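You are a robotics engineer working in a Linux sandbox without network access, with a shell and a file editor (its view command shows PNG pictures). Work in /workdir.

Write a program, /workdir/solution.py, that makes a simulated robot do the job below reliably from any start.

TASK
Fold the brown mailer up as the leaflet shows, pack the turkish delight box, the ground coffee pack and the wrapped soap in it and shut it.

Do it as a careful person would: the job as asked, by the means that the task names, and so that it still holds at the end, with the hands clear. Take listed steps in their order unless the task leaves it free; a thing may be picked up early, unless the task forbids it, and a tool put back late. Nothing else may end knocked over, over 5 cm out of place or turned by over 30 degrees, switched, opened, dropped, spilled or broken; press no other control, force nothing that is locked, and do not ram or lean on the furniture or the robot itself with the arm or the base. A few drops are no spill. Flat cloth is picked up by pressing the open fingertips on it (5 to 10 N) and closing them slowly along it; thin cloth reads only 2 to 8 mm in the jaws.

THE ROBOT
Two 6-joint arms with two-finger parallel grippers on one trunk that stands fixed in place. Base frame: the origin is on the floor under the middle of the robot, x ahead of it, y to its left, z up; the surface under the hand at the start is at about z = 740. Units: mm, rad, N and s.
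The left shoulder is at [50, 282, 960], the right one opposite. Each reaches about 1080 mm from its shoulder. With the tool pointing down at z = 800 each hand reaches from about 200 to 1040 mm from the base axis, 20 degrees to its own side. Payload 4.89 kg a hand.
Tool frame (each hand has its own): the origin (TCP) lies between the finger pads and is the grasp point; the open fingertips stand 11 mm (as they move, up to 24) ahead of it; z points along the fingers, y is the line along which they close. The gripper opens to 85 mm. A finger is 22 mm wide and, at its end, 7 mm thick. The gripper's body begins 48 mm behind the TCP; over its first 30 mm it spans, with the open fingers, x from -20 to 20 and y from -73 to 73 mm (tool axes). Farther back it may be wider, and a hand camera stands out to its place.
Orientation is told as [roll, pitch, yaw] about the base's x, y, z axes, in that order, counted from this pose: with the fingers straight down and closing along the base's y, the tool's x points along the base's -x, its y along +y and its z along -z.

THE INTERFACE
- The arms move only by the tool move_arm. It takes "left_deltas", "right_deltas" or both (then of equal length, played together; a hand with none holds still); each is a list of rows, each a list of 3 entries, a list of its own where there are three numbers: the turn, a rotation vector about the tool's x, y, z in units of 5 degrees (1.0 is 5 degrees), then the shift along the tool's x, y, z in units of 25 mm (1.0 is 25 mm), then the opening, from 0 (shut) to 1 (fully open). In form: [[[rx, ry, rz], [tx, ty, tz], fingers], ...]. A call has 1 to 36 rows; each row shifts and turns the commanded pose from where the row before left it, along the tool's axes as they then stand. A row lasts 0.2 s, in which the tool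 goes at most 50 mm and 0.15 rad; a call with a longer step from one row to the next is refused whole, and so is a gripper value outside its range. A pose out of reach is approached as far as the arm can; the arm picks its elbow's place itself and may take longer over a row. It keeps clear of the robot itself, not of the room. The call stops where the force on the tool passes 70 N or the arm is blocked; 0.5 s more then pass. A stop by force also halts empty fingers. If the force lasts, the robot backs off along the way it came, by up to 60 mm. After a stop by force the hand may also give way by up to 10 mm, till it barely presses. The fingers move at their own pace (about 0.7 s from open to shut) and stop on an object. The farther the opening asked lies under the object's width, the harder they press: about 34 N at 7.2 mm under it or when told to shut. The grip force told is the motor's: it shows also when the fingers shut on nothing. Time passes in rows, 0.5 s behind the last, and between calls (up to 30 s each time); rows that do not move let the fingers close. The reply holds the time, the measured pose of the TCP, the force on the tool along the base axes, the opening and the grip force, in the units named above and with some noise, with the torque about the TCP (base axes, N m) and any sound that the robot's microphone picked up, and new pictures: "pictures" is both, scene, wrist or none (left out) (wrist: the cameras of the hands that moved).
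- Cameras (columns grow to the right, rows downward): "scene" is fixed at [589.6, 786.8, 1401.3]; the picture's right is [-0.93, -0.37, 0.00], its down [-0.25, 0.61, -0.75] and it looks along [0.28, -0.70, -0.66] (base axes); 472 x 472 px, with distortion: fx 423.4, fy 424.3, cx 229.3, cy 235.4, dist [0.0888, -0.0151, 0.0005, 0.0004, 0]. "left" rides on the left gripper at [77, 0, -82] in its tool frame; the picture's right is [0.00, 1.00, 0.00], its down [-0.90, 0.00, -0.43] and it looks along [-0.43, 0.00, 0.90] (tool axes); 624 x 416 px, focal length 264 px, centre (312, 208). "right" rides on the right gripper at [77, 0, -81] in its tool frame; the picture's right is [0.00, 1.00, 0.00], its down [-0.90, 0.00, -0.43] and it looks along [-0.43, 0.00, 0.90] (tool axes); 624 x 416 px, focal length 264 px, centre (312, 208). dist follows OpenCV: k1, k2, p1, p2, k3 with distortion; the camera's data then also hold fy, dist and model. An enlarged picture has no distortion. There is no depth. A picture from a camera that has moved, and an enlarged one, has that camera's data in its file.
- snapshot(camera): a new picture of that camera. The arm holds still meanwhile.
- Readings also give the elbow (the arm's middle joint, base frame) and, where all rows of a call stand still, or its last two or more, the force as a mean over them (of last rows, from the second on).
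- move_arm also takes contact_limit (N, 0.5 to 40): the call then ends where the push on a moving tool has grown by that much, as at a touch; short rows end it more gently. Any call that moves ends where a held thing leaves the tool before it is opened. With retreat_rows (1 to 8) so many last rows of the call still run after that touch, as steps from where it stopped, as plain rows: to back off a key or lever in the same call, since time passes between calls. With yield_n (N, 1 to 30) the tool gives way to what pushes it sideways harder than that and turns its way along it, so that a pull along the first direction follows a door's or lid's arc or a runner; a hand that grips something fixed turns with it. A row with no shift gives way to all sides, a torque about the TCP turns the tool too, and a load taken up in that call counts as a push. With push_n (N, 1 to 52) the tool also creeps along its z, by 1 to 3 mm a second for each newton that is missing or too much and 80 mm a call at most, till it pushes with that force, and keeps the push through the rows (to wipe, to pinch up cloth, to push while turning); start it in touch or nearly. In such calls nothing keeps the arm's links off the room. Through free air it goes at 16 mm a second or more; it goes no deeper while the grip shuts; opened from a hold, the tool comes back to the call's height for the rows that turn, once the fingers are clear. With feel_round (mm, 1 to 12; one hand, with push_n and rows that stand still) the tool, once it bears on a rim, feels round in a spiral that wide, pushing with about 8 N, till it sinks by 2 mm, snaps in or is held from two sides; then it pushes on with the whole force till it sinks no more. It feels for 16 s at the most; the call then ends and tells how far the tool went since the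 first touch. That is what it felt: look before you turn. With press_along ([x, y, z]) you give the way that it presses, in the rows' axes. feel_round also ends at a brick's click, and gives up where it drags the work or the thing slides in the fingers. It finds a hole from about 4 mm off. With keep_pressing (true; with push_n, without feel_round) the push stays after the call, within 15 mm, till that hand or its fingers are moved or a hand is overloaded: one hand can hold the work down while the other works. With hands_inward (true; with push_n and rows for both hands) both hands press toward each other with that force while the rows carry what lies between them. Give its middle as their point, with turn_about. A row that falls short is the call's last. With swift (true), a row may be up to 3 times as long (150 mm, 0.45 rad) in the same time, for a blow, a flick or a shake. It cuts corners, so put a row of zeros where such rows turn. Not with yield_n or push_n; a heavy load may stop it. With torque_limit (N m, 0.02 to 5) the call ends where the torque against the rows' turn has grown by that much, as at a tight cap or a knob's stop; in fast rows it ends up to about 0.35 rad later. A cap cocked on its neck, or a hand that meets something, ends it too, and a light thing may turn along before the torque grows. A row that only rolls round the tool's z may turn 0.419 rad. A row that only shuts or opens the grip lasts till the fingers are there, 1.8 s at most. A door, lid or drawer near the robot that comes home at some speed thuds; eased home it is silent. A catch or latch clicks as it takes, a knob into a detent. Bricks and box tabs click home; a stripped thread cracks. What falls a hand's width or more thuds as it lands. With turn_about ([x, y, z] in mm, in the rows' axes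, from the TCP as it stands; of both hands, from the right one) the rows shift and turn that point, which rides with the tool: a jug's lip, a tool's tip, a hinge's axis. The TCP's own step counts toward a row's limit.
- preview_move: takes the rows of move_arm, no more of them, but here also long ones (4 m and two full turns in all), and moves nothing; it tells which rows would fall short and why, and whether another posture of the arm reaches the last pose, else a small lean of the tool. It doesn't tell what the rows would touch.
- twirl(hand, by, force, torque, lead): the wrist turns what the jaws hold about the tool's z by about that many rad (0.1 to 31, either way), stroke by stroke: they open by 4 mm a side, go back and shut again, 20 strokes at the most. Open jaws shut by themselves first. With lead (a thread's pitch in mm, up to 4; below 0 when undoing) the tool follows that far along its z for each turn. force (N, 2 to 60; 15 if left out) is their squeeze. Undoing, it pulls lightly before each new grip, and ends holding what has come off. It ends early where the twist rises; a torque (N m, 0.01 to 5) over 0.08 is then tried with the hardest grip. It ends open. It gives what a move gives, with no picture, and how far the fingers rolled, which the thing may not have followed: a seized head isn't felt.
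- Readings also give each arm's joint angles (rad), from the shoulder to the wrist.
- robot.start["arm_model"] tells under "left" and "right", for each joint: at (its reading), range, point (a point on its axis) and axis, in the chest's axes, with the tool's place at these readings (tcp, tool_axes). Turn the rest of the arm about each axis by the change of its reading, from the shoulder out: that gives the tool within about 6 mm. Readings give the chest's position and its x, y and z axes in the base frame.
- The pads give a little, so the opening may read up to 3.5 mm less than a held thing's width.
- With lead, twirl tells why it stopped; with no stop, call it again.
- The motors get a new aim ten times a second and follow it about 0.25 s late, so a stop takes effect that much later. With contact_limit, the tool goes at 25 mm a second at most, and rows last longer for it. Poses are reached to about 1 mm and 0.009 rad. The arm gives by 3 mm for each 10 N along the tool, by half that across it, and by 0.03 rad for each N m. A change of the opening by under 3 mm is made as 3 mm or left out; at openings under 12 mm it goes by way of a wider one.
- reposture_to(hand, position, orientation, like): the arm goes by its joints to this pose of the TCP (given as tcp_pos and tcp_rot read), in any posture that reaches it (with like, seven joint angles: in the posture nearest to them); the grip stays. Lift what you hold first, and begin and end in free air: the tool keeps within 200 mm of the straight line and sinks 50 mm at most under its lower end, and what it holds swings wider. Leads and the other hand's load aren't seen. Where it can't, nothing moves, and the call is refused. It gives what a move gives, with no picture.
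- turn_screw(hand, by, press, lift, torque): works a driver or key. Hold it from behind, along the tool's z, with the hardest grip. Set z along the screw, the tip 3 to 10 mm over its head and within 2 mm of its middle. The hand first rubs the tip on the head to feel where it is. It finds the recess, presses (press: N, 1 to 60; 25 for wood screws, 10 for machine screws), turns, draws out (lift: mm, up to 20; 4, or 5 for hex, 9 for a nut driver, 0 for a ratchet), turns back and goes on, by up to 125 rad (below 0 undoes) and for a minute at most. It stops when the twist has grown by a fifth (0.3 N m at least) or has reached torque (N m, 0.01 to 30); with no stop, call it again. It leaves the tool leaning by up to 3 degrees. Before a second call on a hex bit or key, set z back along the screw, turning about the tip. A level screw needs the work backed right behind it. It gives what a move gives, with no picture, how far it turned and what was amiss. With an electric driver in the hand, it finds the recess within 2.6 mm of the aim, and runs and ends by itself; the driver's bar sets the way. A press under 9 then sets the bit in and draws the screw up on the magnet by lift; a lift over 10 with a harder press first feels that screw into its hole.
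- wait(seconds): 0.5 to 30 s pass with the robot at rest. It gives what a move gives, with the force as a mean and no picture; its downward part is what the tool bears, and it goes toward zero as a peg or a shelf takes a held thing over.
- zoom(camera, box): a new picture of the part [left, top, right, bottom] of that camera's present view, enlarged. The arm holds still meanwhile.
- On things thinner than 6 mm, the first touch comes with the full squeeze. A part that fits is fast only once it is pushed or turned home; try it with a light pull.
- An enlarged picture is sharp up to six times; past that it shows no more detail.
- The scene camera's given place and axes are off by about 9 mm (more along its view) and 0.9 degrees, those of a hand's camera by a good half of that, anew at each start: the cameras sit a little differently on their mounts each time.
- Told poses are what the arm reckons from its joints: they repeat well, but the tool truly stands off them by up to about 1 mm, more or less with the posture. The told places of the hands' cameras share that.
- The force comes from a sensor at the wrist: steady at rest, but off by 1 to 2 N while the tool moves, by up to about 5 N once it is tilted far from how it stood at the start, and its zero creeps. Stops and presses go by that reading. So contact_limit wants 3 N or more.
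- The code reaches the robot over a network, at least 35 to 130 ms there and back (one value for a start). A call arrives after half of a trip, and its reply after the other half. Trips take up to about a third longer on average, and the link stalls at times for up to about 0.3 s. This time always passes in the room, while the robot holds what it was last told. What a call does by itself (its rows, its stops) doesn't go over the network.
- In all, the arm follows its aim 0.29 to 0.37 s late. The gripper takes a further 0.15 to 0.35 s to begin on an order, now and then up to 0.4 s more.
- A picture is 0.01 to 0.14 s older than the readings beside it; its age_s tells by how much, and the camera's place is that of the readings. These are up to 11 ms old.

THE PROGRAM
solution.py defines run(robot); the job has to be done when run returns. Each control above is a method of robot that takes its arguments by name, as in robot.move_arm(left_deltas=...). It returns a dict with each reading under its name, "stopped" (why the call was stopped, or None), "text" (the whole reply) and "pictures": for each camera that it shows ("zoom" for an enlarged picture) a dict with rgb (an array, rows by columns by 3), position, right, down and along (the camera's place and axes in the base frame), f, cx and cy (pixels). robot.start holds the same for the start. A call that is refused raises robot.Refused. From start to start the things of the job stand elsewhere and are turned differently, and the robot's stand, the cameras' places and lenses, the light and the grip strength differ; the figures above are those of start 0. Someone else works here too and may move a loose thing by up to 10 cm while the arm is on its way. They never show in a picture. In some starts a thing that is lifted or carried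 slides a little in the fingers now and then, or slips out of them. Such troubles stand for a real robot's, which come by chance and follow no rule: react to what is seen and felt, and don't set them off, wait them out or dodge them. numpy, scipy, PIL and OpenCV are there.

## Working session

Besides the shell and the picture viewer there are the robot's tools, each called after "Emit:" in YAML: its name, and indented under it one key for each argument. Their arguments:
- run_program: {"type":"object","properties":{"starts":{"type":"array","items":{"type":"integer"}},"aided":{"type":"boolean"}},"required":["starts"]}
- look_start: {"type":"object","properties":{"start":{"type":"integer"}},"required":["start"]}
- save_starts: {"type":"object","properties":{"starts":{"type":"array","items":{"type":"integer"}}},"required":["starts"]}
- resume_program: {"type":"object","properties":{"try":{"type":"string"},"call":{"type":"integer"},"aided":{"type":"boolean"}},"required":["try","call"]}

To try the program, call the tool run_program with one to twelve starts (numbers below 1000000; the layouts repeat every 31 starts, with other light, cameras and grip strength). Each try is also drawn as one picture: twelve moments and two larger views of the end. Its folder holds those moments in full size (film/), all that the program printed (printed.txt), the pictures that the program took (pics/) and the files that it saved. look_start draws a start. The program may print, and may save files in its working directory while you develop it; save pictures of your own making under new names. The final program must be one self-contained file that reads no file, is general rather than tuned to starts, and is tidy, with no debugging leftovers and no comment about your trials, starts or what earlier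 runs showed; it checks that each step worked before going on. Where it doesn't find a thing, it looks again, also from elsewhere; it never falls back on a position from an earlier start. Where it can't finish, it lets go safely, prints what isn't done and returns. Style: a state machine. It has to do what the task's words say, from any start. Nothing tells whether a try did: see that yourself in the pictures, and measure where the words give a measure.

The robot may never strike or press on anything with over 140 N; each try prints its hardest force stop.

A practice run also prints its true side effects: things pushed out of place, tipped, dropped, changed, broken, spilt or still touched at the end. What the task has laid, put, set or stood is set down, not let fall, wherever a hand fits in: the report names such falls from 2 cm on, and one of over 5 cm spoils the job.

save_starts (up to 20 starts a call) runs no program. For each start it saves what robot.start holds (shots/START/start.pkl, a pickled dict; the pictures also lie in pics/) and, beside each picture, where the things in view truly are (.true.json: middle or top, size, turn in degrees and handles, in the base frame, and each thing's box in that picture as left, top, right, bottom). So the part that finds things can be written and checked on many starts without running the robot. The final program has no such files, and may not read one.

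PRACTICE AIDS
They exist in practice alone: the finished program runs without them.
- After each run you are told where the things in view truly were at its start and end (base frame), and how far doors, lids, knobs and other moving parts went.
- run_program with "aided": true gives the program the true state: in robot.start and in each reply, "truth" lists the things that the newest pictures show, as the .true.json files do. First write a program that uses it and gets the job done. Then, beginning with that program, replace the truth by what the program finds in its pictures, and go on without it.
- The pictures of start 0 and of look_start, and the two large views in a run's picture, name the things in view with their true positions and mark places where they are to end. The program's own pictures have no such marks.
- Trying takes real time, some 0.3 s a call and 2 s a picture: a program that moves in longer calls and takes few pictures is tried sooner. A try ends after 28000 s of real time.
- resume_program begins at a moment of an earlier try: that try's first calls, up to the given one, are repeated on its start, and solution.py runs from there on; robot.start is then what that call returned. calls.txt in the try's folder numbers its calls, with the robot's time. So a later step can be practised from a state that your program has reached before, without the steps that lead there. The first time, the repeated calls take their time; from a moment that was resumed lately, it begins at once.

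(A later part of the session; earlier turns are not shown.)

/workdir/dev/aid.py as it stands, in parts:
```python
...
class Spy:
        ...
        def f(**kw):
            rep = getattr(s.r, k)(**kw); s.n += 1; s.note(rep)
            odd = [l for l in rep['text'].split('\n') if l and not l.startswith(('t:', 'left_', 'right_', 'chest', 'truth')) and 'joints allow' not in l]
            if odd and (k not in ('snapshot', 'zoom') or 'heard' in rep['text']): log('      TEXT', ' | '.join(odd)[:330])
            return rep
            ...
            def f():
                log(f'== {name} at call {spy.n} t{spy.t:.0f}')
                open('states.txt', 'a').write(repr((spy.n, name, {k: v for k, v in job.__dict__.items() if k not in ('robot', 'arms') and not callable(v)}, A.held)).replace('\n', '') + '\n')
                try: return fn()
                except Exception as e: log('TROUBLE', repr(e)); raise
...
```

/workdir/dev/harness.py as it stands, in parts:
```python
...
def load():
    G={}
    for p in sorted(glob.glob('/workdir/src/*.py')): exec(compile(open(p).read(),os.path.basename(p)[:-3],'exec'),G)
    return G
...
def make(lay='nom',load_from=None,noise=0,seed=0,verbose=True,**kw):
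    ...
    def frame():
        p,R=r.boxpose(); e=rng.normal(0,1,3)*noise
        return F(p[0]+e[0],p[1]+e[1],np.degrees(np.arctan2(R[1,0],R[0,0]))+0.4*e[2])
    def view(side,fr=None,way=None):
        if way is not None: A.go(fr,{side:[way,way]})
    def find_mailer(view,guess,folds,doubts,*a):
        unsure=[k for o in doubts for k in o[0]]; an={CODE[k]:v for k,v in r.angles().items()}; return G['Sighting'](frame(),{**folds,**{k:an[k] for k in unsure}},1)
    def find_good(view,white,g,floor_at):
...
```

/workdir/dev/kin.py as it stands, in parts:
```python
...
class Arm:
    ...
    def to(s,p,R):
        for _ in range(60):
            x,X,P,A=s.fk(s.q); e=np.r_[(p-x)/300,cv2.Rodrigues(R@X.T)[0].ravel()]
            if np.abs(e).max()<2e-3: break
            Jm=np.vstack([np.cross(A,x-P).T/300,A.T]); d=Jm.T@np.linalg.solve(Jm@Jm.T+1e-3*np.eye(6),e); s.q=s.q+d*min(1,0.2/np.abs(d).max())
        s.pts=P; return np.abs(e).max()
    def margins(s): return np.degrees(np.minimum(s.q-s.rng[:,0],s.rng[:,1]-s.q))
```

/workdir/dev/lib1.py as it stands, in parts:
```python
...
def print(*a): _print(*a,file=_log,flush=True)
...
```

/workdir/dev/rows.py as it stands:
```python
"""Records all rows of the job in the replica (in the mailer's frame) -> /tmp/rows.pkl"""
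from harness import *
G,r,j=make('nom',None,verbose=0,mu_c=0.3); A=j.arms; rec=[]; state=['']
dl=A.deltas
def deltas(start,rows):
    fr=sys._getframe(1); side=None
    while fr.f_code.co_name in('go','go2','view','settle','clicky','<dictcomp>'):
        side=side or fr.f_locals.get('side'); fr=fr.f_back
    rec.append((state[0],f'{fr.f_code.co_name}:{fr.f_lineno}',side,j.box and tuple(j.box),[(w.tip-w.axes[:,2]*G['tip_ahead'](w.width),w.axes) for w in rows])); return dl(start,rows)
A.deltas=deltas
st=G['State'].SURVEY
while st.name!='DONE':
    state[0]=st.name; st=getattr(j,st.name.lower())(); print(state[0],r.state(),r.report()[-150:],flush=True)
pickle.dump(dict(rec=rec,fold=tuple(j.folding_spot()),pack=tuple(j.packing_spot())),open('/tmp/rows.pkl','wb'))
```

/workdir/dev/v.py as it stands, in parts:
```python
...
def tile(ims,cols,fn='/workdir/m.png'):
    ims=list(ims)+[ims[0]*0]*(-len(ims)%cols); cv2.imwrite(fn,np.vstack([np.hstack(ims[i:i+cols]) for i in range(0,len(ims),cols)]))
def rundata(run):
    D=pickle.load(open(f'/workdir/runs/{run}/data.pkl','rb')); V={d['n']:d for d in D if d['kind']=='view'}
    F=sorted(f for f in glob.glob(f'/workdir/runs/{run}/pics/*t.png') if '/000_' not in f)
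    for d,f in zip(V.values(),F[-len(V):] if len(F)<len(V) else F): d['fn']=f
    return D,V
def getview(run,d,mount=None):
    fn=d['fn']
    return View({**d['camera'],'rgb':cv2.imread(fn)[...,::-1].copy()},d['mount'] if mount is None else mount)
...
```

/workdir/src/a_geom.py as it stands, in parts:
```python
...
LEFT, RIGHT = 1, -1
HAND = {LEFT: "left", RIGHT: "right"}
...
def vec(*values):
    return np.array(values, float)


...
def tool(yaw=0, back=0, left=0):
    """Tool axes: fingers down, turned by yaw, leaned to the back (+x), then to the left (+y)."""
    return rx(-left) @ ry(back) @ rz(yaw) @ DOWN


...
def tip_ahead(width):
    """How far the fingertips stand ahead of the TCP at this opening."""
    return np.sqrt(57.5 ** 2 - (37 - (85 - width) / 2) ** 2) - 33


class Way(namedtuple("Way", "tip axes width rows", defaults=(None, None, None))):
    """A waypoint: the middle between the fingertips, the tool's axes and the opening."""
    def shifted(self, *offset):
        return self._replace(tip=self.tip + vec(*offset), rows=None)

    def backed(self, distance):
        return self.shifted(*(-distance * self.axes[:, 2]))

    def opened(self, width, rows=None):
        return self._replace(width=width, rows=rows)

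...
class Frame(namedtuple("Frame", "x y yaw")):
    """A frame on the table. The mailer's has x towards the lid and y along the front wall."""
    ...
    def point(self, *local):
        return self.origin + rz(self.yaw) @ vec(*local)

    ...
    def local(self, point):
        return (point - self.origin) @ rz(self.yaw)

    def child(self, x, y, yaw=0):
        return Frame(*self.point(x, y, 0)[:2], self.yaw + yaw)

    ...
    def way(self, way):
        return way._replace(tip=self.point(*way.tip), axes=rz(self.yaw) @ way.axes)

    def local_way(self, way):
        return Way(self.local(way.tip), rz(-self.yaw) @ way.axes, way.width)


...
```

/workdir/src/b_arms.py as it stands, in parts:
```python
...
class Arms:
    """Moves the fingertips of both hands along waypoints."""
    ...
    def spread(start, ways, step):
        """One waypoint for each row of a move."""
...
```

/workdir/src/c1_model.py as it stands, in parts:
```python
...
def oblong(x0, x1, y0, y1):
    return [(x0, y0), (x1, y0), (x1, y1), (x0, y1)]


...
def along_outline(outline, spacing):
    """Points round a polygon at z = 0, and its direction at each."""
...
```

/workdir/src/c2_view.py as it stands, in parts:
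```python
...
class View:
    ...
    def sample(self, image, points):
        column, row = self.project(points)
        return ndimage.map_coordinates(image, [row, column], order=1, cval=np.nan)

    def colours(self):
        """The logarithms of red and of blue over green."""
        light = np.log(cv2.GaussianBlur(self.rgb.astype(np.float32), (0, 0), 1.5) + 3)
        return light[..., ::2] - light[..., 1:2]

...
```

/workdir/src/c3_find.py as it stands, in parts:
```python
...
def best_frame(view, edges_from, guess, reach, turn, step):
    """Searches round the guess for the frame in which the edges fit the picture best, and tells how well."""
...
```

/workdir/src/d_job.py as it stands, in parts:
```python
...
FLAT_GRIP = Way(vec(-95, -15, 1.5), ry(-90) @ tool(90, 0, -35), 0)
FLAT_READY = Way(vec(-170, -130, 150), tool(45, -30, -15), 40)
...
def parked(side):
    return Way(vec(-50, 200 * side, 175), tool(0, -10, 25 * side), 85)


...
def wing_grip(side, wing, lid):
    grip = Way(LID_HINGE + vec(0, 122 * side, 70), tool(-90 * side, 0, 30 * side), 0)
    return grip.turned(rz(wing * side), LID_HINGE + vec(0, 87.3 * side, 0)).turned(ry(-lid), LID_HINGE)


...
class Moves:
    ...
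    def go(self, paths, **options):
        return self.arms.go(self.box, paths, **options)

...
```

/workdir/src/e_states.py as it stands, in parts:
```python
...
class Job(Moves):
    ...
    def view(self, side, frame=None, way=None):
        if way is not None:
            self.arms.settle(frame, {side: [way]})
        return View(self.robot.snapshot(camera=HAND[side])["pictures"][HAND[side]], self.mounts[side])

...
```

```bash
cd /workdir && python3 - <<'P'
import re
p='dev/harness.py'; s=open(p).read()
s=s.replace("        if way is not None: A.go(fr,{side:[way,way]})\n","        if way is not None: A.go(fr,{side:[way,way]})\n        return type('V',(),{'remount':lambda *a:None})()\n")
open(p,'w').write(s)
P
cd dev && time OMP_NUM_THREADS=1 python3 rows.py | cut -c1-200
cat > lim.py <<'P'
"""Joint margins and trunk distance of the recorded rows, for other places of the mailer."""
import sys; from kin import *
D=pickle.load(open('/tmp/rows.pkl','rb')); H={1:'left',-1:'right'}
res={}
for edge in (575,675):
  for fy,py in ((235,130),(320,240)):
    arms={s:Arm(h) for s,h in H.items()}; late=False
    for st,who,side,box,rows in D['rec']:
        if st=='SURVEY' or who.startswith('drag'): 
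            sh=np.zeros(3)
        else:
            near_pack=abs(box[1]-D['pack'][1])<40 and st in('PACK','CREASE_TUCK','SHUT')
            sh=np.array([edge-575,(py-D['pack'][1]) if near_pack else (fy-D['fold'][1]),0])
        a=arms[side]
        for p,R in rows:
            e=a.to(p+sh,R); m=a.margins(); rad=min(np.hypot(*a.pts[k][:2]) for k in (3,4,5))
            k=(st,who,H[side]); r=res.setdefault(k,dict(m=(999,),rad=(999,),e=(0,)))
            r['m']=min(r['m'],(round(m.min()),'j%d'%(m.argmin()+1),edge,fy)); r['rad']=min(r['rad'],(round(rad),round(a.pts[4][2]),edge,fy)); r['e']=max(r['e'],(round(e,3),edge,fy))
for k,r in res.items():
    if r['m'][0]<20 or r['rad'][0]<270 or r['e'][0]>0.005: print(*k,r)
P
time python3 lim.py
```

```text
SURVEY (751.0,225.0,-0.0) th36.0 tilt0  
RAISE_BACK (637.1,234.8,0.0) th-0.1 tilt0 BW=35 
STAND_BACK (636.5,236.0,-0.0) th0.6 tilt0 BW=103 LID=4 LBE=-41 RBE=-41 
STAND_FRONT (641.2,235.9,-0.0) th1.9 tilt0 FW=102 BW=102 LID=3 LFE=-41 LBE=-40 RFE=-41 RBE=-40 
FOLD_EARS (637.1,234.8,-0.0) th-0.1 tilt0 FW=90 BW=92 LID=3 LFE=88 LBE=88 RFE=-40 RBE=-39 
FOLD_EARS (637.2,235.0,-0.0) th0.0 tilt0 FW=90 BW=92 LID=3 LFE=86 LBE=87 RFE=88 RBE=88 
ROLL_SIDES (637.0,236.9,0.6) th-0.1 tilt0 FW=90 BW=90 LID=3 LFE=85 LBE=86 LOW=2 RFE=90 RBE=90 ROW=90 RWT=92 RIW=88 RLW=10 
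ROLL_SIDES (637.1,236.6,-0.0) th-0.1 tilt0 FW=90 BW=89 LID=3 LFE=90 LBE=90 LOW=90 LWT=92 LIW=87 LLW=7 RFE=90 RBE=90 ROW=90 RWT=89 RIW=90 RLW=10 
PACK (640.9,129.6,-0.0) th0.0 tilt0 FW=91 BW=90 LID=3 LFE=90 LBE=90 LOW=90 LWT=91 LIW=89 LLW=7 RFE=90 RBE=90 ROW=90 RWT=89 RIW=91 RLW=10 
PACK (640.8,129.2,-0.0) th0.0 tilt0 FW=92 BW=90 LID=3 LFE=90 LBE=90 LOW=90 LWT=90 LIW=89 LLW=7 RFE=90 RBE=90 ROW=90 RWT=88 RIW=91 RLW=10 
PACK (640.8,129.2,-0.0) th0.0 tilt0 FW=92 BW=90 LID=3 LFE=90 LBE=90 LOW=90 LWT=90 LIW=90 LLW=7 RFE=90 RBE=90 ROW=90 RWT=88 RIW=91 RLW=10 
CREASE_TUCK (629.4,120.9,-0.0) th6.6 tilt0 FW=92 BW=88 TF=64 LFE=90 LBE=90 LOW=90 LWT=89 LIW=90 LLW=7 RFE=90 RBE=90 ROW=90 RWT=88 RIW=91 RLW=15 
SHUT (628.1,121.2,-0.0) th6.9 tilt0 FW=86 BW=92 LID=90 TF=89 LFE=90 LBE=90 LOW=90 LWT=89 LIW=91 LLW=88 RFE=90 RBE=90 ROW=90 RWT=88 RIW=92 RLW=88 
RAISE_BACK hold_blank:136 right {'m': (46, 'j3', 575, 235), 'rad': (266, 1061, 575, 235), 'e': (np.float64(0.0), 675, 320)}
RAISE_BACK pinch:84 right {'m': (13, 'j4', 575, 235), 'rad': (215, 811, 575, 235), 'e': (np.float64(0.0), 675, 320)}
RAISE_BACK pinch:85 right {'m': (17, 'j4', 575, 235), 'rad': (290, 642, 575, 235), 'e': (np.float64(0.0), 675, 320)}
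RAISE_BACK swing:116 right {'m': (13, 'j3', 675, 320), 'rad': (325, 688, 575, 235), 'e': (np.float64(0.001), 675, 320)}
STAND_FRONT push_front_wall:159 right {'m': (39, 'j2', 675, 320), 'rad': (257, 807, 575, 235), 'e': (np.float64(0.0), 675, 320)}
ROLL_SIDES lock_side:209 right {'m': (16, 'j3', 675, 320), 'rad': (493, 972, 575, 235), 'e': (np.float64(0.002), 675, 320)}
PACK pick:210 right {'m': (17, 'j3', 675, 320), 'rad': (598, 1163, 575, 320), 'e': (np.float64(0.002), 675, 320)}
PACK pick:213 right {'m': (19, 'j3', 675, 320), 'rad': (624, 1018, 575, 320), 'e': (np.float64(0.0), 675, 320)}
PACK pick:214 right {'m': (19, 'j3', 675, 320), 'rad': (624, 992, 575, 320), 'e': (np.float64(0.0), 675, 320)}
PACK pick:223 right {'m': (19, 'j3', 675, 320), 'rad': (624, 1037, 575, 320), 'e': (np.float64(0.0), 675, 320)}
PACK lay:240 right {'m': (9, 'j3', 675, 320), 'rad': (474, 1047, 575, 320), 'e': (np.float64(0.001), 675, 320)}
PACK lay:241 right {'m': (9, 'j3', 675, 320), 'rad': (492, 1043, 575, 235), 'e': (np.float64(0.0), 675, 320)}
PACK release:250 right {'m': (16, 'j3', 675, 320), 'rad': (473, 1066, 575, 235), 'e': (np.float64(0.002), 675, 320)}
CREASE_TUCK push_tuck:233 left {'m': (3, 'j3', 675, 235), 'rad': (628, 1193, 575, 235), 'e': (np.float64(0.012), 675, 235)}
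SHUT enter_wings:240 left {'m': (6, 'j4', 575, 320), 'rad': (368, 804, 575, 235), 'e': (np.float64(0.002), 675, 320)}
SHUT leave_wing:245 left {'m': (-5, 'j4', 575, 320), 'rad': (330, 817, 575, 235), 'e': (np.float64(0.002), 675, 320)}
real	1m4.734s
user	1m4.650s
sys	0m0.067s

real	0m1.999s
user	0m2.151s
sys	0m0.040s
```

```bash
cd /workdir/dev && cat > k1.py <<'P'
exec(open('v.py').read()); exec(open('/workdir/src/d_job.py').read())
from kin import Arm
def tcp(w): return w.tip-w.axes[:,2]*tip_ahead(w.width)
def path(side,frame,ways,lead=None):
    a=Arm(HAND[side]); st=Way(a.tcp.copy(),a.R.copy(),85); out=[]
    for i,w in enumerate(ways):
        w=frame.way(w); best=(999,999,0)
        for r in Arms.spread(st,[w],20):
            e=a.to(tcp(r),r.axes); m=a.margins(); best=(min(best[0],round(min(np.hypot(*a.pts[k][:2]) for k in(3,4,5)))),min(best[1],round(m.min())),m.argmin()+1)
        st=w; out.append(best)
    return out,a
if __name__=='__main__':
  for yaw in (-15,-8,0,28):
    for dx,dy in ((-13,-30),(0,0)):
        sp=Frame(637,235,0); f=Frame(0,0,yaw); o=sp.point(*FLAT_GRIP.tip)+(dx,dy,0)-f.point(*FLAT_GRIP.tip); f=Frame(o[0],o[1],yaw)
        g=FLAT_GRIP.opened(40)
        out,a=path(RIGHT,f,[parked(RIGHT),FLAT_READY,g.backed(75),g.backed(45),g]); print(yaw,dx,dy,out[1:],a.pts[3:],np.degrees(a.q))
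P
python3 k1.py
```

```text
-15 -13 -30 [(227, 47, np.int64(3)), (182, 15, np.int64(4)), (237, 16, np.int64(4)), (267, 19, np.int64(4))] [[382.1  23.4 641.7]
 [280.3  99.3 641.6]
 [374.3 133.5 741.7]] [ 53.3  82.9  78.4 251.2 123.3 -90. ]
-15 0 0 [(243, 52, np.int64(3)), (205, 19, np.int64(4)), (261, 21, np.int64(4)), (291, 24, np.int64(4))] [[396.1  54.7 641.7]
 [293.3 129.3 641.6]
 [387.3 163.5 741.7]] [ 54.   84.6  71.6 246.2 124.  -90. ]
-8 -13 -30 [(241, 48, np.int64(3)), (189, 10, np.int64(4)), (243, 12, np.int64(4)), (272, 15, np.int64(4))] [[390.8 -11.5 641.7]
 [293.1  69.7 641.7]
 [382.3 115.1 741.7]] [ 50.2  82.   82.6 254.5 113.2 -90. ]
-8 0 0 [(255, 53, np.int64(3)), (207, 15, np.int64(4)), (263, 16, np.int64(4)), (292, 20, np.int64(4))] [[405.1  20.1 641.7]
 [306.1  99.7 641.7]
 [395.3 145.1 741.7]] [ 51.2  83.4  76.2 249.5 114.2 -90. ]
0 -13 -30 [(263, 45, np.int64(3)), (207, 6, np.int64(4)), (263, 8, np.int64(4)), (288, 12, np.int64(4))] [[404.  -49.6 641.8]
 [312.1  38.1 641.7]
 [394.1  95.5 741.8]] [ 46.3  81.3  86.2 257.4 101.3 -90. ]
0 0 0 [(274, 51, np.int64(3)), (221, 11, np.int64(4)), (278, 13, np.int64(4)), (305, 16, np.int64(4))] [[418.8 -17.7 641.8]
 [325.1  68.1 641.7]
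 [407.1 125.5 741.8]] [ 47.5  82.5  80.1 252.5 102.5 -90. ]
28 -13 -30 [(368, 46, np.int64(3)), (325, 3, np.int64(4)), (394, 5, np.int64(4)), (401, 10, np.int64(4))] [[ 475.6 -153.6  641.8]
 [ 408.5  -45.7  641.8]
 [ 454.    43.4  741.8]] [ 31.8  81.   88.2 259.1  58.8 -90. ]
28 0 0 [(376, 51, np.int64(3)), (331, 8, np.int64(4)), (400, 10, np.int64(4)), (410, 14, np.int64(4))] [[ 492.3 -121.2  641.8]
 [ 421.5  -15.7  641.8]
 [ 467.    73.4  741.8]] [ 33.9  81.9  82.6 254.5  60.9 -90. ]
```

View /workdir/start0/pics/000_scene.png

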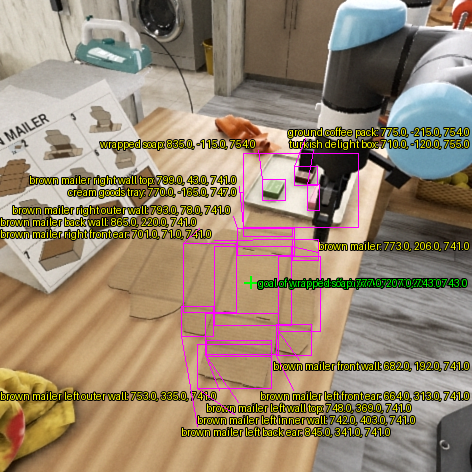

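```bash
cd /workdir/dev && cat > k2.py <<'P'
from k1 import *
for name,RD,back in (('old',FLAT_READY,75),('a',FLAT_GRIP.backed(65).shifted(60,0,110).opened(40),65),('b',FLAT_GRIP.shifted(10,-60,110).opened(40),65),('c',FLAT_GRIP.shifted(30,-90,100).opened(40),62)):
  print(name)
  for yaw in (-15,-8,0,28):
    for dx,dy,edge in ((-13,-30,575),(4,130,675)):
        sp=Frame(edge+62,235,0); f=Frame(0,0,yaw); o=sp.point(*FLAT_GRIP.tip)+(dx,dy,0)-f.point(*FLAT_GRIP.tip); f=Frame(o[0],o[1],yaw)
        g=FLAT_GRIP.opened(40); p=f.local_way(sp.way(parked(RIGHT).shifted(-60,-90,30)))
        out,a=path(RIGHT,f,[p,RD,g.backed(back),g.backed(45),g,g.backed(80),g.backed(80).shifted(0,-30,70),parked(RIGHT)]); print('  ',yaw,edge,*[f'{a}/{b}j{c}' for a,b,c in out[1:]])
print('wings')
for x in (641,670,690,741):
  for y in (130,190,240):
    o=[]
    for side in HAND:
        last=wing_grip(side,88,45)
        out,a=path(side,Frame(x,y,0),[parked(side),wing_grip(side,0,0),wing_grip(side,96,-3),wing_grip(side,96,45),last.opened(24).backed(55),Way(vec(-80, 190 * side, 170), tool(0, -30, 15 * side), 24)])
        o+=[f'{a}/{b}j{c}' for a,b,c in out[1:]]+['|']
    print(x,y,*o)
P
python3 k2.py
```

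```text
old
   -15 575 228/45j3 182/15j4 237/16j4 267/19j4 217/14j4 202/12j4 195/17j3
   -15 675 382/58j5 361/17j2 416/14j2 445/5j2 397/10j2 374/21j2 367/32j2
   -8 575 242/45j3 189/10j4 243/12j4 272/15j4 224/9j4 217/8j4 209/12j3
   -8 675 386/61j5 356/21j2 410/18j2 440/12j2 390/15j2 372/24j2 367/35j2
   0 575 264/45j3 207/6j4 263/8j4 288/12j4 247/5j4 247/3j4 235/8j3
   0 675 396/61j5 357/23j2 414/21j2 443/15j2 394/18j2 383/27j4 375/36j2
   28 575 367/46j3 325/3j4 394/5j4 401/10j4 390/2j4 395/2j4 372/7j2
   28 675 477/61j2 430/25j2 502/22j2 519/17j2 491/20j2 494/28j4 474/24j3
a
   -15 575 255/21j4 232/15j4 252/17j4 267/19j4 217/14j4 202/12j4 195/17j3
   -15 675 384/30j2 411/16j2 431/14j2 445/5j2 397/10j2 374/21j2 367/32j2
   -8 575 263/18j4 238/11j4 258/13j4 272/15j4 224/9j4 217/8j4 209/12j3
   -8 675 385/32j2 405/20j2 425/18j2 440/12j2 390/15j2 372/24j2 367/35j2
   0 575 274/16j4 259/7j4 276/10j4 288/12j4 247/5j4 247/3j4 235/8j3
   0 675 390/33j2 409/23j2 428/21j2 443/15j2 394/18j2 383/27j4 375/36j2
   28 575 327/18j4 393/4j4 397/7j4 401/10j4 390/2j4 395/2j4 372/7j2
   28 675 420/32j2 499/24j2 511/22j2 519/17j2 491/20j2 494/28j4 474/24j3
b
   -15 575 252/18j4 232/15j4 252/17j4 267/19j4 217/14j4 202/12j4 195/17j3
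   -15 675 379/32j2 411/17j2 431/14j2 445/5j2 397/10j2 374/21j2 367/32j2
   -8 575 262/15j4 238/11j4 258/13j4 272/15j4 224/9j4 217/8j4 209/12j3
   -8 675 382/34j2 405/20j2 425/18j2 440/12j2 390/15j2 372/24j2 367/35j2
   0 575 278/13j4 259/7j4 276/10j4 288/12j4 247/5j4 247/3j4 235/8j3
   0 675 389/35j2 409/23j2 428/21j2 443/15j2 394/18j2 383/27j4 375/36j2
   28 575 335/17j4 393/4j4 397/7j4 401/10j4 390/2j4 395/2j4 372/7j2
   28 675 426/32j2 499/24j2 511/22j2 519/17j2 491/20j2 494/28j4 474/24j3
c
   -15 575 259/13j4 235/13j4 252/17j4 267/19j4 217/14j4 202/12j4 195/17j3
   -15 675 381/34j2 414/16j2 431/14j2 445/5j2 397/10j2 374/21j2 367/32j2
   -8 575 274/12j4 241/11j4 258/13j4 272/15j4 224/9j4 217/8j4 209/12j3
   -8 675 388/35j2 408/20j2 425/18j2 440/12j2 390/15j2 372/24j2 367/35j2
   0 575 292/11j4 261/7j4 276/10j4 288/12j4 247/5j4 247/3j4 235/8j3
   0 675 398/35j2 411/22j2 428/21j2 443/15j2 394/18j2 383/27j4 375/36j2
   28 575 350/19j4 394/5j4 397/7j4 401/10j4 390/2j4 395/2j4 372/7j2
   28 675 440/30j2 501/24j2 510/22j2 519/17j2 491/20j2 494/28j4 474/24j3
wings
641 130 614/45j3 510/48j3 402/15j4 372/6j4 382/15j3 | 503/54j2 474/63j5 347/35j5 294/36j5 293/40j3 |
641 190 650/47j6 533/45j3 433/9j4 408/-1j4 418/9j3 | 489/59j2 480/62j5 357/32j5 301/32j5 296/38j3 |
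641 240 683/48j6 554/44j3 463/6j4 440/-5j4 449/6j3 | 481/63j2 489/61j5 372/29j5 315/29j5 303/35j3 |
670 130 637/50j3 536/53j3 427/19j4 395/11j4 404/20j3 | 529/58j2 502/64j5 376/37j5 323/38j5 321/44j3 |
670 190 672/51j6 558/50j3 457/14j4 429/5j4 438/15j3 | 516/63j2 508/62j5 386/33j5 330/34j5 324/40j3 |
670 240 704/53j6 579/48j3 485/11j4 460/1j4 469/12j3 | 509/64j2 517/61j5 400/31j5 343/31j5 331/37j3 |
690 130 653/53j6 555/56j3 445/22j4 411/13j4 420/22j3 | 547/61j2 521/64j5 396/39j5 343/39j5 341/46j3 |
690 190 687/54j6 575/53j3 473/17j4 444/8j4 453/18j3 | 534/65j2 527/62j5 405/35j5 350/35j5 344/41j3 |
690 240 719/56j6 596/52j3 500/14j4 475/5j4 483/16j3 | 528/59j3 536/59j3 419/32j5 362/32j5 351/38j3 |
741 130 694/62j2 601/65j3 490/28j4 454/20j4 462/29j3 | 594/60j3 571/64j5 447/41j5 393/42j5 391/49j3 |
741 190 727/63j6 621/62j3 516/24j4 484/16j4 493/26j3 | 582/53j3 577/58j3 456/37j5 400/38j5 395/44j3 |
741 240 757/64j6 640/61j3 542/22j4 513/14j4 521/25j3 | 576/46j3 585/48j3 468/35j5 411/35j5 401/41j3 |
```

```bash
cd /workdir && sed -n 160,240p runs/025_start22/log.txt | sed "s/  */ /g; s/\[ /[/g; s/\. / /g; s/ t0 / /" | awk '/^[#=]/{printf "\n%s",$0;next}{printf " |%s",$0}' | cut -c1-260; echo; head -40 runs/025_start19/log.txt | grep -v "^#" | cut -c1-200
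```

```text
#173 t234 curl_side r:[0.1 -204.7 36.3] e[0.1 0.3 0.3] F[1.1 -0.5 -3.1] w0.0 | (637,237,-0.9) BW=90 FW=90 LBE=82 LFE=85 RBE=82 RFE=86
#175 t235 curl_side l:[-58.8 46.8 36.2] e[1.3 3.4 9.2] F[-1.4 8.4 21.9] w3.1 r:[0 -207.8 45.5] e[0 -0.4 -0 ] F[0.5 0.6 -3 ] w0.0 | (638,231,-0.9) t2 BW=90 FW=92 LBE=82 LFE=85 RBE=82 RFE=86
#177 t239 curl_side r:[0 -72.6 58.4] e[0 0.5 0.4] F[1 -0.1 -1.7] w61.1 | (638,231,-0.9) BW=90 FW=90 LBE=82 LFE=85 RBE=89 RFE=91
#179 t243 lock_side r:[0.8 -84.3 25.7] e[0.8 0.4 -0.3] F[0.3 -0.6 0.7] w30.4 | (639,230,-0.9) BW=89 FW=90 LBE=82 LFE=85 RBE=92 RFE=94
#181 t245 lock_side r:[1.1 -90.2 24.7] e[1.1 -0.3 -0.6] F[0.5 0.2 0.4] w20.5 | (639,230,-0.9) BW=89 FW=90 LBE=82 LFE=85 RBE=90 RFE=90
#183 t247 lock_side r:[0.9 -95.2 26 ] e[0.9 -0.2 0.1] F[0.8 -0.6 -0.4] w8.7 | (639,230,-0.9) BW=89 FW=90 LBE=82 LFE=85 RBE=90 RFE=90
#185 t250 seat_side r:[39 -95.3 29 ] e[1 -0.3 -0 ] F[1.7 -0.6 -0.9] w15.2 | (639,230,-0.9) BW=88 FW=90 LBE=82 LFE=85 RBE=87 RFE=86
#187 t252 seat_side r:[40.6 -97.9 28.6] e[2.6 -2.9 -0.4] F[4.8 -6 -0.6] w3.1 | (639,231,-0.3) BW=88 FW=90 LBE=82 LFE=85 RBE=91 RFE=86
#189 t256 seat_side r:[40.1 -94.7 10.4] e[2.1 0.3 10.4] F[4 -1.4 24.1] w8.1 | (639,231,-0.3) BW=88 FW=92 LBE=82 LFE=85 RBE=93 RFE=90
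#191 t258 seat_side r:[39.1 -95 28 ] e[1.1 0 -1 ] F[2.2 -0.9 -0.1] w16.1 | (639,230,-0.3) BW=87 FW=90 LBE=82 LFE=85 RBE=86 RFE=86
#193 t260 seat_side r:[39.7 -97.3 28.3] e[1.7 -2.3 -0.7] F[3.4 -5.1 -1.3] w3.1 | (640,231,0.0) BW=87 FW=90 LBE=82 LFE=85 RBE=91 RFE=86
#195 t264 seat_side r:[39.6 -94.9 11.1] e[1.6 0.1 11.1] F[3 -2.4 26.1] w8.1 | (639,231,-0.3) BW=87 FW=92 LBE=82 LFE=85 RBE=91 RFE=89
#197 t266 seat_side r:[38.5 -95 26.8] e[0.5 -0 -2.2] F[1.2 0.2 -1.5] w15.2 | (639,231,-0.3) BW=87 FW=90 LBE=82 LFE=85 RBE=87 RFE=86
#199 t268 seat_side r:[39.9 -96.8 27.3] e[1.9 -1.8 -1.7] F[2.2 -4.3 -0.5] w3.1 | (640,231,0.0) BW=87 FW=90 LBE=82 LFE=85 RBE=91 RFE=86 | TEXT stopped in row 16 (right hand): the force on the tool changed by as much as was asked; the commanded pose now lies on 
#201 t272 seat_side r:[40.2 -94.8 23.1] e[0 0 0.] F[2.2 -0.6 2.8] w8.1 | (641,231,-0.3) BW=87 FW=91 LBE=82 LFE=85 RBE=92 RFE=88
#203 t276 seat_side r:[-22.5 -185 138 ] e[-2.7 -0.2 -0.1] F[1.8 0.2 -0.8] w30.4 | (642,231,0.0) BW=86 FW=90 LBE=82 LFE=85 RFE=84 |TROUBLE Trouble('the right inner wall does not lie against the outer one')
#205 t278 back_off r:[-79.7 -215.1 264.1] e[-3.6 -0.3 -0.9] F[1.8 0.8 -1.6] w42.5 | (642,231,0.0) BW=86 FW=90 LBE=82 LFE=85 RBE=82 RFE=84
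#207 t281 back_off l:[-56 114.1 175 ] e[-0.6 0.7 -0.6] F[1.1 -0.3 -1.2] w14.9 | (642,231,0.0) BW=86 FW=90 LBE=82 LFE=85
#209 t283 park r:[-49.1 -199.9 175.1] e[0.9 0.1 0.1] F[0.6 0.2 -1.1] w85.2
#210 t286 park l:[-49.7 199.5 174.9] e[0.3 -0.5 -0.1] F[1.4 -0.1 -0.7] w85.2
== roll_sides at call 210 t286
#211 t288 look r:[-37.9 -70.1 225 ] e[0.1 -0.1 -0 ] F[0.5 0.1 -0.9] w85.2 | SEE #212 right (638.9,232.6,0.3) score 0.103 0.7s err [-3.1 1.6 0.3] ROW=7/0 RWT=4/-0 RIW=-15/-0 WRONG | SEE #212 right (638.9,232.6,0.3) score 0.103 2.7s err [-3.1 1.6 0.3] ROW=7/0 RW
#214 t293 park r:[-50.6 -200.2 175.5] e[-0.6 -0.2 0.5] F[-0.2 0.2 -0.9] w85.2
#215 t295 look l:[-38.1 69.9 224.8] e[-0.1 -0.1 -0.2] F[1.6 -0.1 -0.6] w85.2 | SEE #216 left (639.1,233.0,-1.3) score 0.116 0.2s err [-2.9 2 -1.3] 
#218 t299 pinch l:[-61.8 62.4 67.1] e[-0.3 -0.7 0.4] F[0.9 -0.2 -0.5] w50.5 | (642,231,0.0) BW=86 FW=90 LBE=82 LFE=85 RFE=84
#220 t302 pinch l:[-62 42.4 27.1] e[-0.5 0.4 0.1] F[1.5 0.3 -0.9] w50.5 | (642,231,0.0) BW=86 FW=90 LBE=82 LFE=85 RFE=84
#222 t305 pinch l:[-61.9 42.4 26.4] e[-0.4 0.4 -0.6] F[1.8 0.2 -0.7] w2.8 | (639,230,-1.0) BW=86 FW=90 LBE=82 LFE=85 RFE=84
#224 t306 look r:[-38.2 -69.7 224.2] e[-0.2 0.3 -0.8] F[-0.1 -0.1 -1 ] w85.2 | SEE #225 right (636.8,231.3,-0.7) score 0.088 0.2s err [-2.2 1.3 0.3]  | SEE #225 right (636.8,231.3,-0.7) score 0.088 2.4s err [-2.2 1.3 0.3] 
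#227 t314 right_back_wall r:[78.5 -210.2 121.7] e[0.3 -0.8 0.9] F[-0.3 0.1 -2.3] w0.0 | (639,230,-1.0) BW=92 FW=90 LBE=82 LFE=85 RFE=84
#229 t316 curl_side l:[-59.1 53.3 39.3] e[-0.4 0.7 -0.1] F[1.9 -0.9 1 ] w2.8 r:[0.3 -250.8 40.7] e[0.3 -0.8 0.7] F[0.2 0.4 -2.9] w0.0 | (639,233,-1.2) t14 BW=91 FW=90 LBE=82 LFE=85 LOW=13
#231 t318 curl_side r:[0.7 -205.9 37.2] e[0.7 -0.9 1.2] F[0.4 -0.1 -2.9] w0.0 | (639,233,-1.5) t14 BW=91 FW=90 LBE=82 LFE=85 LOW=13 RBE=82 RFE=84
#233 t319 curl_side l:[-58.9 45.3 27.1] e[-0.1 0.8 0.1] F[1.9 0.2 -0.2] w2.8 r:[0.7 -208 45.9] e[0.7 -0.6 0.4] F[-0.2 -0.2 -3.8] w0.0 | (639,230,-1.2) t1 BW=90 FW=90 LBE=82 LFE=85 RBE=82 RFE=84 RIW=7 ROW=22 RWT=8
#235 t323 curl_side r:[1 -74.3 58.4] e[1 -1.2 0.4] F[-0.1 -0.5 0.2] w62.0 | (639,230,-1.2) BW=86 FW=90 LBE=82 LFE=85 RBE=90 RFE=90 RIW=12 ROW=90 RWT=72
#237 t326 lock_side r:[1 -87.1 26.1] e[1 -2.4 0.1] F[1 -4.4 0.3] w31.6 | (639,231,-1.2) BW=86 FW=90 LBE=82 LFE=85 RBE=90 RFE=90 RIW=56 ROW=90 RWT=99
#239 t328 lock_side r:[1.1 -90.4 25.9] e[1.1 -0.5 0.6] F[0.3 0.1 0.3] w22.9 | (639,230,-1.2) BW=86 FW=90 LBE=82 LFE=85 RBE=90 RFE=90 RIW=77 ROW=90 RWT=86
#241 t331 lock_side r:[1 -95.1 27.1] e[1 -0 1.2] F[-0.5 2.7 1.5] w14.3 | (639,229,-1.2) BW=86 FW=90 LBE=82 LFE=85 RBE=90 RFE=90 RIW=100 ROW=89 RWT=73
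#243 t333 seat_side r:[39 -95.6 29.6] e[1 -0.6 0.6] F[1.1 0.2 -1 ] w15.2 | (639,229,-1.5) BW=86 FW=90 LBE=82 LFE=85 RBE=90 RFE=90 RIW=102 ROW=90 RWT=72
#245 t335 seat_side r:[39.1 -96.1 30.1] e[1.1 -1.1 1.1] F[2.1 -2.8 0.7] w9.3 | (639,230,-1.2) BW=86 FW=90 LBE=82 LFE=85 RBE=90 RFE=90 RIW=110 ROW=90 RWT=70 | TEXT heard: click, click | stopped in row 17 (right hand): the force on the tool changed by as much as
#247 t340 seat_side r:[39.3 -96.6 22.5] e[0 0 0.] F[2.1 -0.6 0.3] w9.6 | (639,230,-1.2) BW=88 FW=90 LBE=82 LFE=85 RBE=90 RFE=90 RIW=90 ROW=90 RWT=90
#249 t342 seat_side r:[-19.6 -186.7 136.6] e[1 -0.1 -0.9] F[1.6 0.7 -0.1] w30.4 | (639,230,-1.2) BW=88 FW=90 LBE=82 LFE=85 RFE=90 RIW=90 ROW=90 RWT=89

== survey at call 0 t0
  SEE #3 left (742.5,327.7,29.8) score 0.135 5.5s err [ 8.5 -3.3 -0.2] 
  CAL [  5.3  -7.  -12.9   3.3   5.1   2.3] (734.1,333.9,29.8) 0.137 1.4s err [ 0.1  2.9 -0.1]
  CAL [ 3.2  2.2  8.4 -3.7 -1.   2.2] (734.3,333.6,29.8) 0.136 1.8s err [ 0.3  2.6 -0.2]
  TABLE (576.1,0.0,-0.3)
  TRAY None ([718.0, -101.0, 747.0], -93.0)
  TRAY None ([718.0, -101.0, 747.0], -93.0)
  TRAY None ([718.0, -101.0, 747.0], -93.0)
TROUBLE Trouble('the tray is not to be seen')
== survey at call 29 t0
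  SEE #32 left (734.2,333.1,29.8) score 0.173 5.0s err [ 0.2  2.1 -0.1] 
  CAL [  5.5  -7.6 -13.3   4.8   6.3  -0.2] (733.9,334.1,29.7) 0.146 1.0s err [-0.1  3.1 -0.3]
  CAL [ 2.6  1.5  9.  -3.2 -2.5 -0. ] (734.1,333.7,29.7) 0.144 0.7s err [ 0.1  2.7 -0.3]
  TABLE (574.9,0.0,-0.4)
  TRAY None ([718.0, -101.0, 747.0], -93.0)
  TRAY (726.3,-98.4,-4.0) ([718.0, -101.0, 747.0], -93.0)
== raise_back at call 55 t0
       (734,331,30.0) t0 
```

```bash
cd /workdir && cat > /tmp/t.py <<'P'
exec(open('/workdir/dev/v.py').read())
run='025_start19'; D,V=rundata(run); ims=[]
for d in V.values():
    if d['who']=='survey' and d['side']==RIGHT: print(d['n'],d['white'],d['table'],d['camera']['position'])
ds=[d for d in V.values() if d['who']=='survey' and d['side']==RIGHT]
for d in (ds[2],ds[3],ds[-2],ds[-1]):
    v=getview(run,d); tint=np.linalg.norm(v.colours()-d['white'],axis=2)
    ims+=[v.rgb[...,::-1],cv2.applyColorMap(np.clip(tint/0.3*255,0,255).astype(np.uint8),cv2.COLORMAP_JET)]
tile(ims[:2]+ims[6:],2)
P
python3 /tmp/t.py
```

```text
16 None None [ 597.5  172.1 1044.1]
19 None None [ 690.7   92.1 1011.1]
22 [ 0.1 -0.2] None [ 635.7 -160.3 1069.8]
25 [ 0.1 -0.2] None [ 635.8 -300.1 1069.6]
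28 [ 0.1 -0.2] None [ 637.3  -29.7 1069.6]
45 [ 0.1 -0.2] None [ 589.5  177.5 1043.6]
48 [ 0.1 -0.2] None [ 681.2   98.2 1012.3]
51 [ 0.1 -0.2] None [ 636.  -161.  1068.9]
54 [ 0.1 -0.2] None [ 633.7 -301.2 1069.4]
```

View /workdir/m.png

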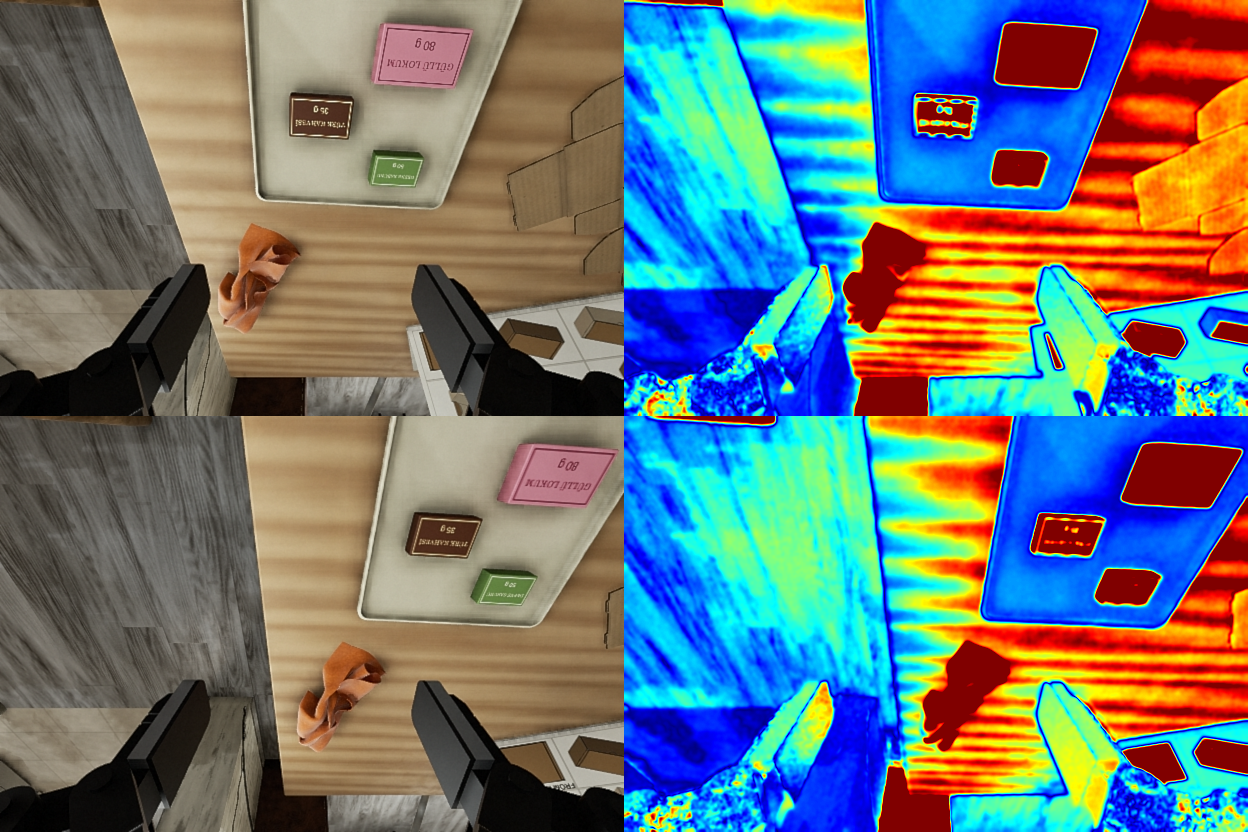

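```bash
cd /workdir && cat > /tmp/t.py <<'P'
exec(open('/workdir/dev/v.py').read())
import os
def find_tray2(view, white, guess, half=125, h=12):
    points, directions = along_outline(oblong(-half, half, -half, half), 6)
    score, frame = best_frame(view, lambda eye: (points + vec(0, 0, h), directions), guess, 150, 45, 8)
    wood = np.clip((view.colours() - white) @ (1, -1), -0.1, 0.5)
    inside, outside = (view.sample(wood, frame.points(points * scale + vec(0, 0, 6))) for scale in (0.88, 1.12))
    return score, frame, np.mean(outside-inside>0.05), np.nanmedian(outside-inside)
seen=set()
for run in sorted(os.listdir('runs'))[::-1]:
    if run[:3] not in ('023','024','025','021'): continue
    try: D,V=rundata(run)
    except Exception: continue
    tb=[d['table'] for d in V.values() if d['table']]
    for d in V.values():
        if d['who']=='survey' and d['side']==RIGHT and d['white'] is not None and tb and d['camera']['position'][2]>1060 and d['camera']['position'][1]<0 and (run[4:],round(d['camera']['position'][1],-1)) not in seen:
            seen.add((run[4:],round(d['camera']['position'][1],-1)))
            v=getview(run,d); t=d['truth']['cream goods tray']; table=Frame(*tb[0]); t0=time.time()
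            s,f,a,b=find_tray2(v,d['white'],table.child(195,table.local(v.eye)[1]))
            print(run,d['n'],t['size'] if len(seen)==1 else '',f'{s:.3f} {a:.2f} {b:.2f}',vec(f.x-t['centre'][0],f.y-t['centre'][1],(f.yaw-t['yaw']+45)%90-45),f'{time.time()-t0:.1f}s')
P
python3 /tmp/t.py
```

```text
025_start23 22 [260.0, 250.0, 14.0] 0.181 1.00 0.30 [ 1.9  4.3 -0.2] 0.8s
025_start22 22  0.196 1.00 0.24 [ 0.8  5.6 -0.3] 0.7s
025_start21 22  0.193 1.00 0.28 [1.2 3.8 0.3] 0.7s
025_start19 22  0.134 0.68 0.39 [ 1.6  6.2 -1. ] 0.7s
025_start19 25  0.135 0.03 -0.12 [ 112.2 -137.9    2.1] 0.7s
025_start19 28  0.116 0.68 0.37 [ 1.4  7.9 -1. ] 0.7s
025_start18 22  0.174 1.00 0.32 [1.  3.6 0.2] 0.8s
025_start17 22  0.178 1.00 0.31 [ 0.4  4.1 -0.5] 0.8s
025_start16 22  0.191 1.00 0.29 [-0.2  4.3  0.2] 0.8s
025_start12 22  0.182 1.00 0.32 [ 0.2  4.8 -0.5] 0.7s
024_start8 22  0.178 1.00 0.32 [ 1.   3.8 -0.1] 0.7s
024_start7 22  0.187 0.85 0.32 [ 1.7 -0.8  0.2] 0.7s
024_start15 22  0.192 1.00 0.25 [0.4 3.8 0.1] 0.7s
024_start14 22  0.176 1.00 0.27 [-0.2  5.  -0.1] 0.7s
024_start13 22  0.172 1.00 0.31 [ 0.7  4.5 -0.4] 0.7s
024_start11 22  0.171 1.00 0.28 [ 0.1  4.3 -0.2] 0.7s
023_start9 22  0.184 1.00 0.27 [0.2 4.2 0.3] 0.7s
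023_start6 22  0.139 0.68 0.26 [-1.   4.3 -0.4] 0.7s
023_start5 22  0.175 0.88 0.34 [ 0.1  4.3 -0.2] 0.7s
023_start4 22  0.204 1.00 0.29 [-1.9 -0.6 -0.3] 0.8s
023_start2 22  0.185 1.00 0.34 [ 1.   4.7 -0.4] 0.7s
023_start10 22  0.173 0.71 0.37 [ 5.1 -1.   0.3] 0.7s
023_start1 22  0.157 1.00 0.38 [0.4 5.  0.5] 0.7s
021_start3 22  0.184 1.00 0.38 [ 0.2  4.9 -0.2] 0.7s
021_start20 22  0.147 0.72 0.29 [1.4 2.5 0.3] 0.8s
```

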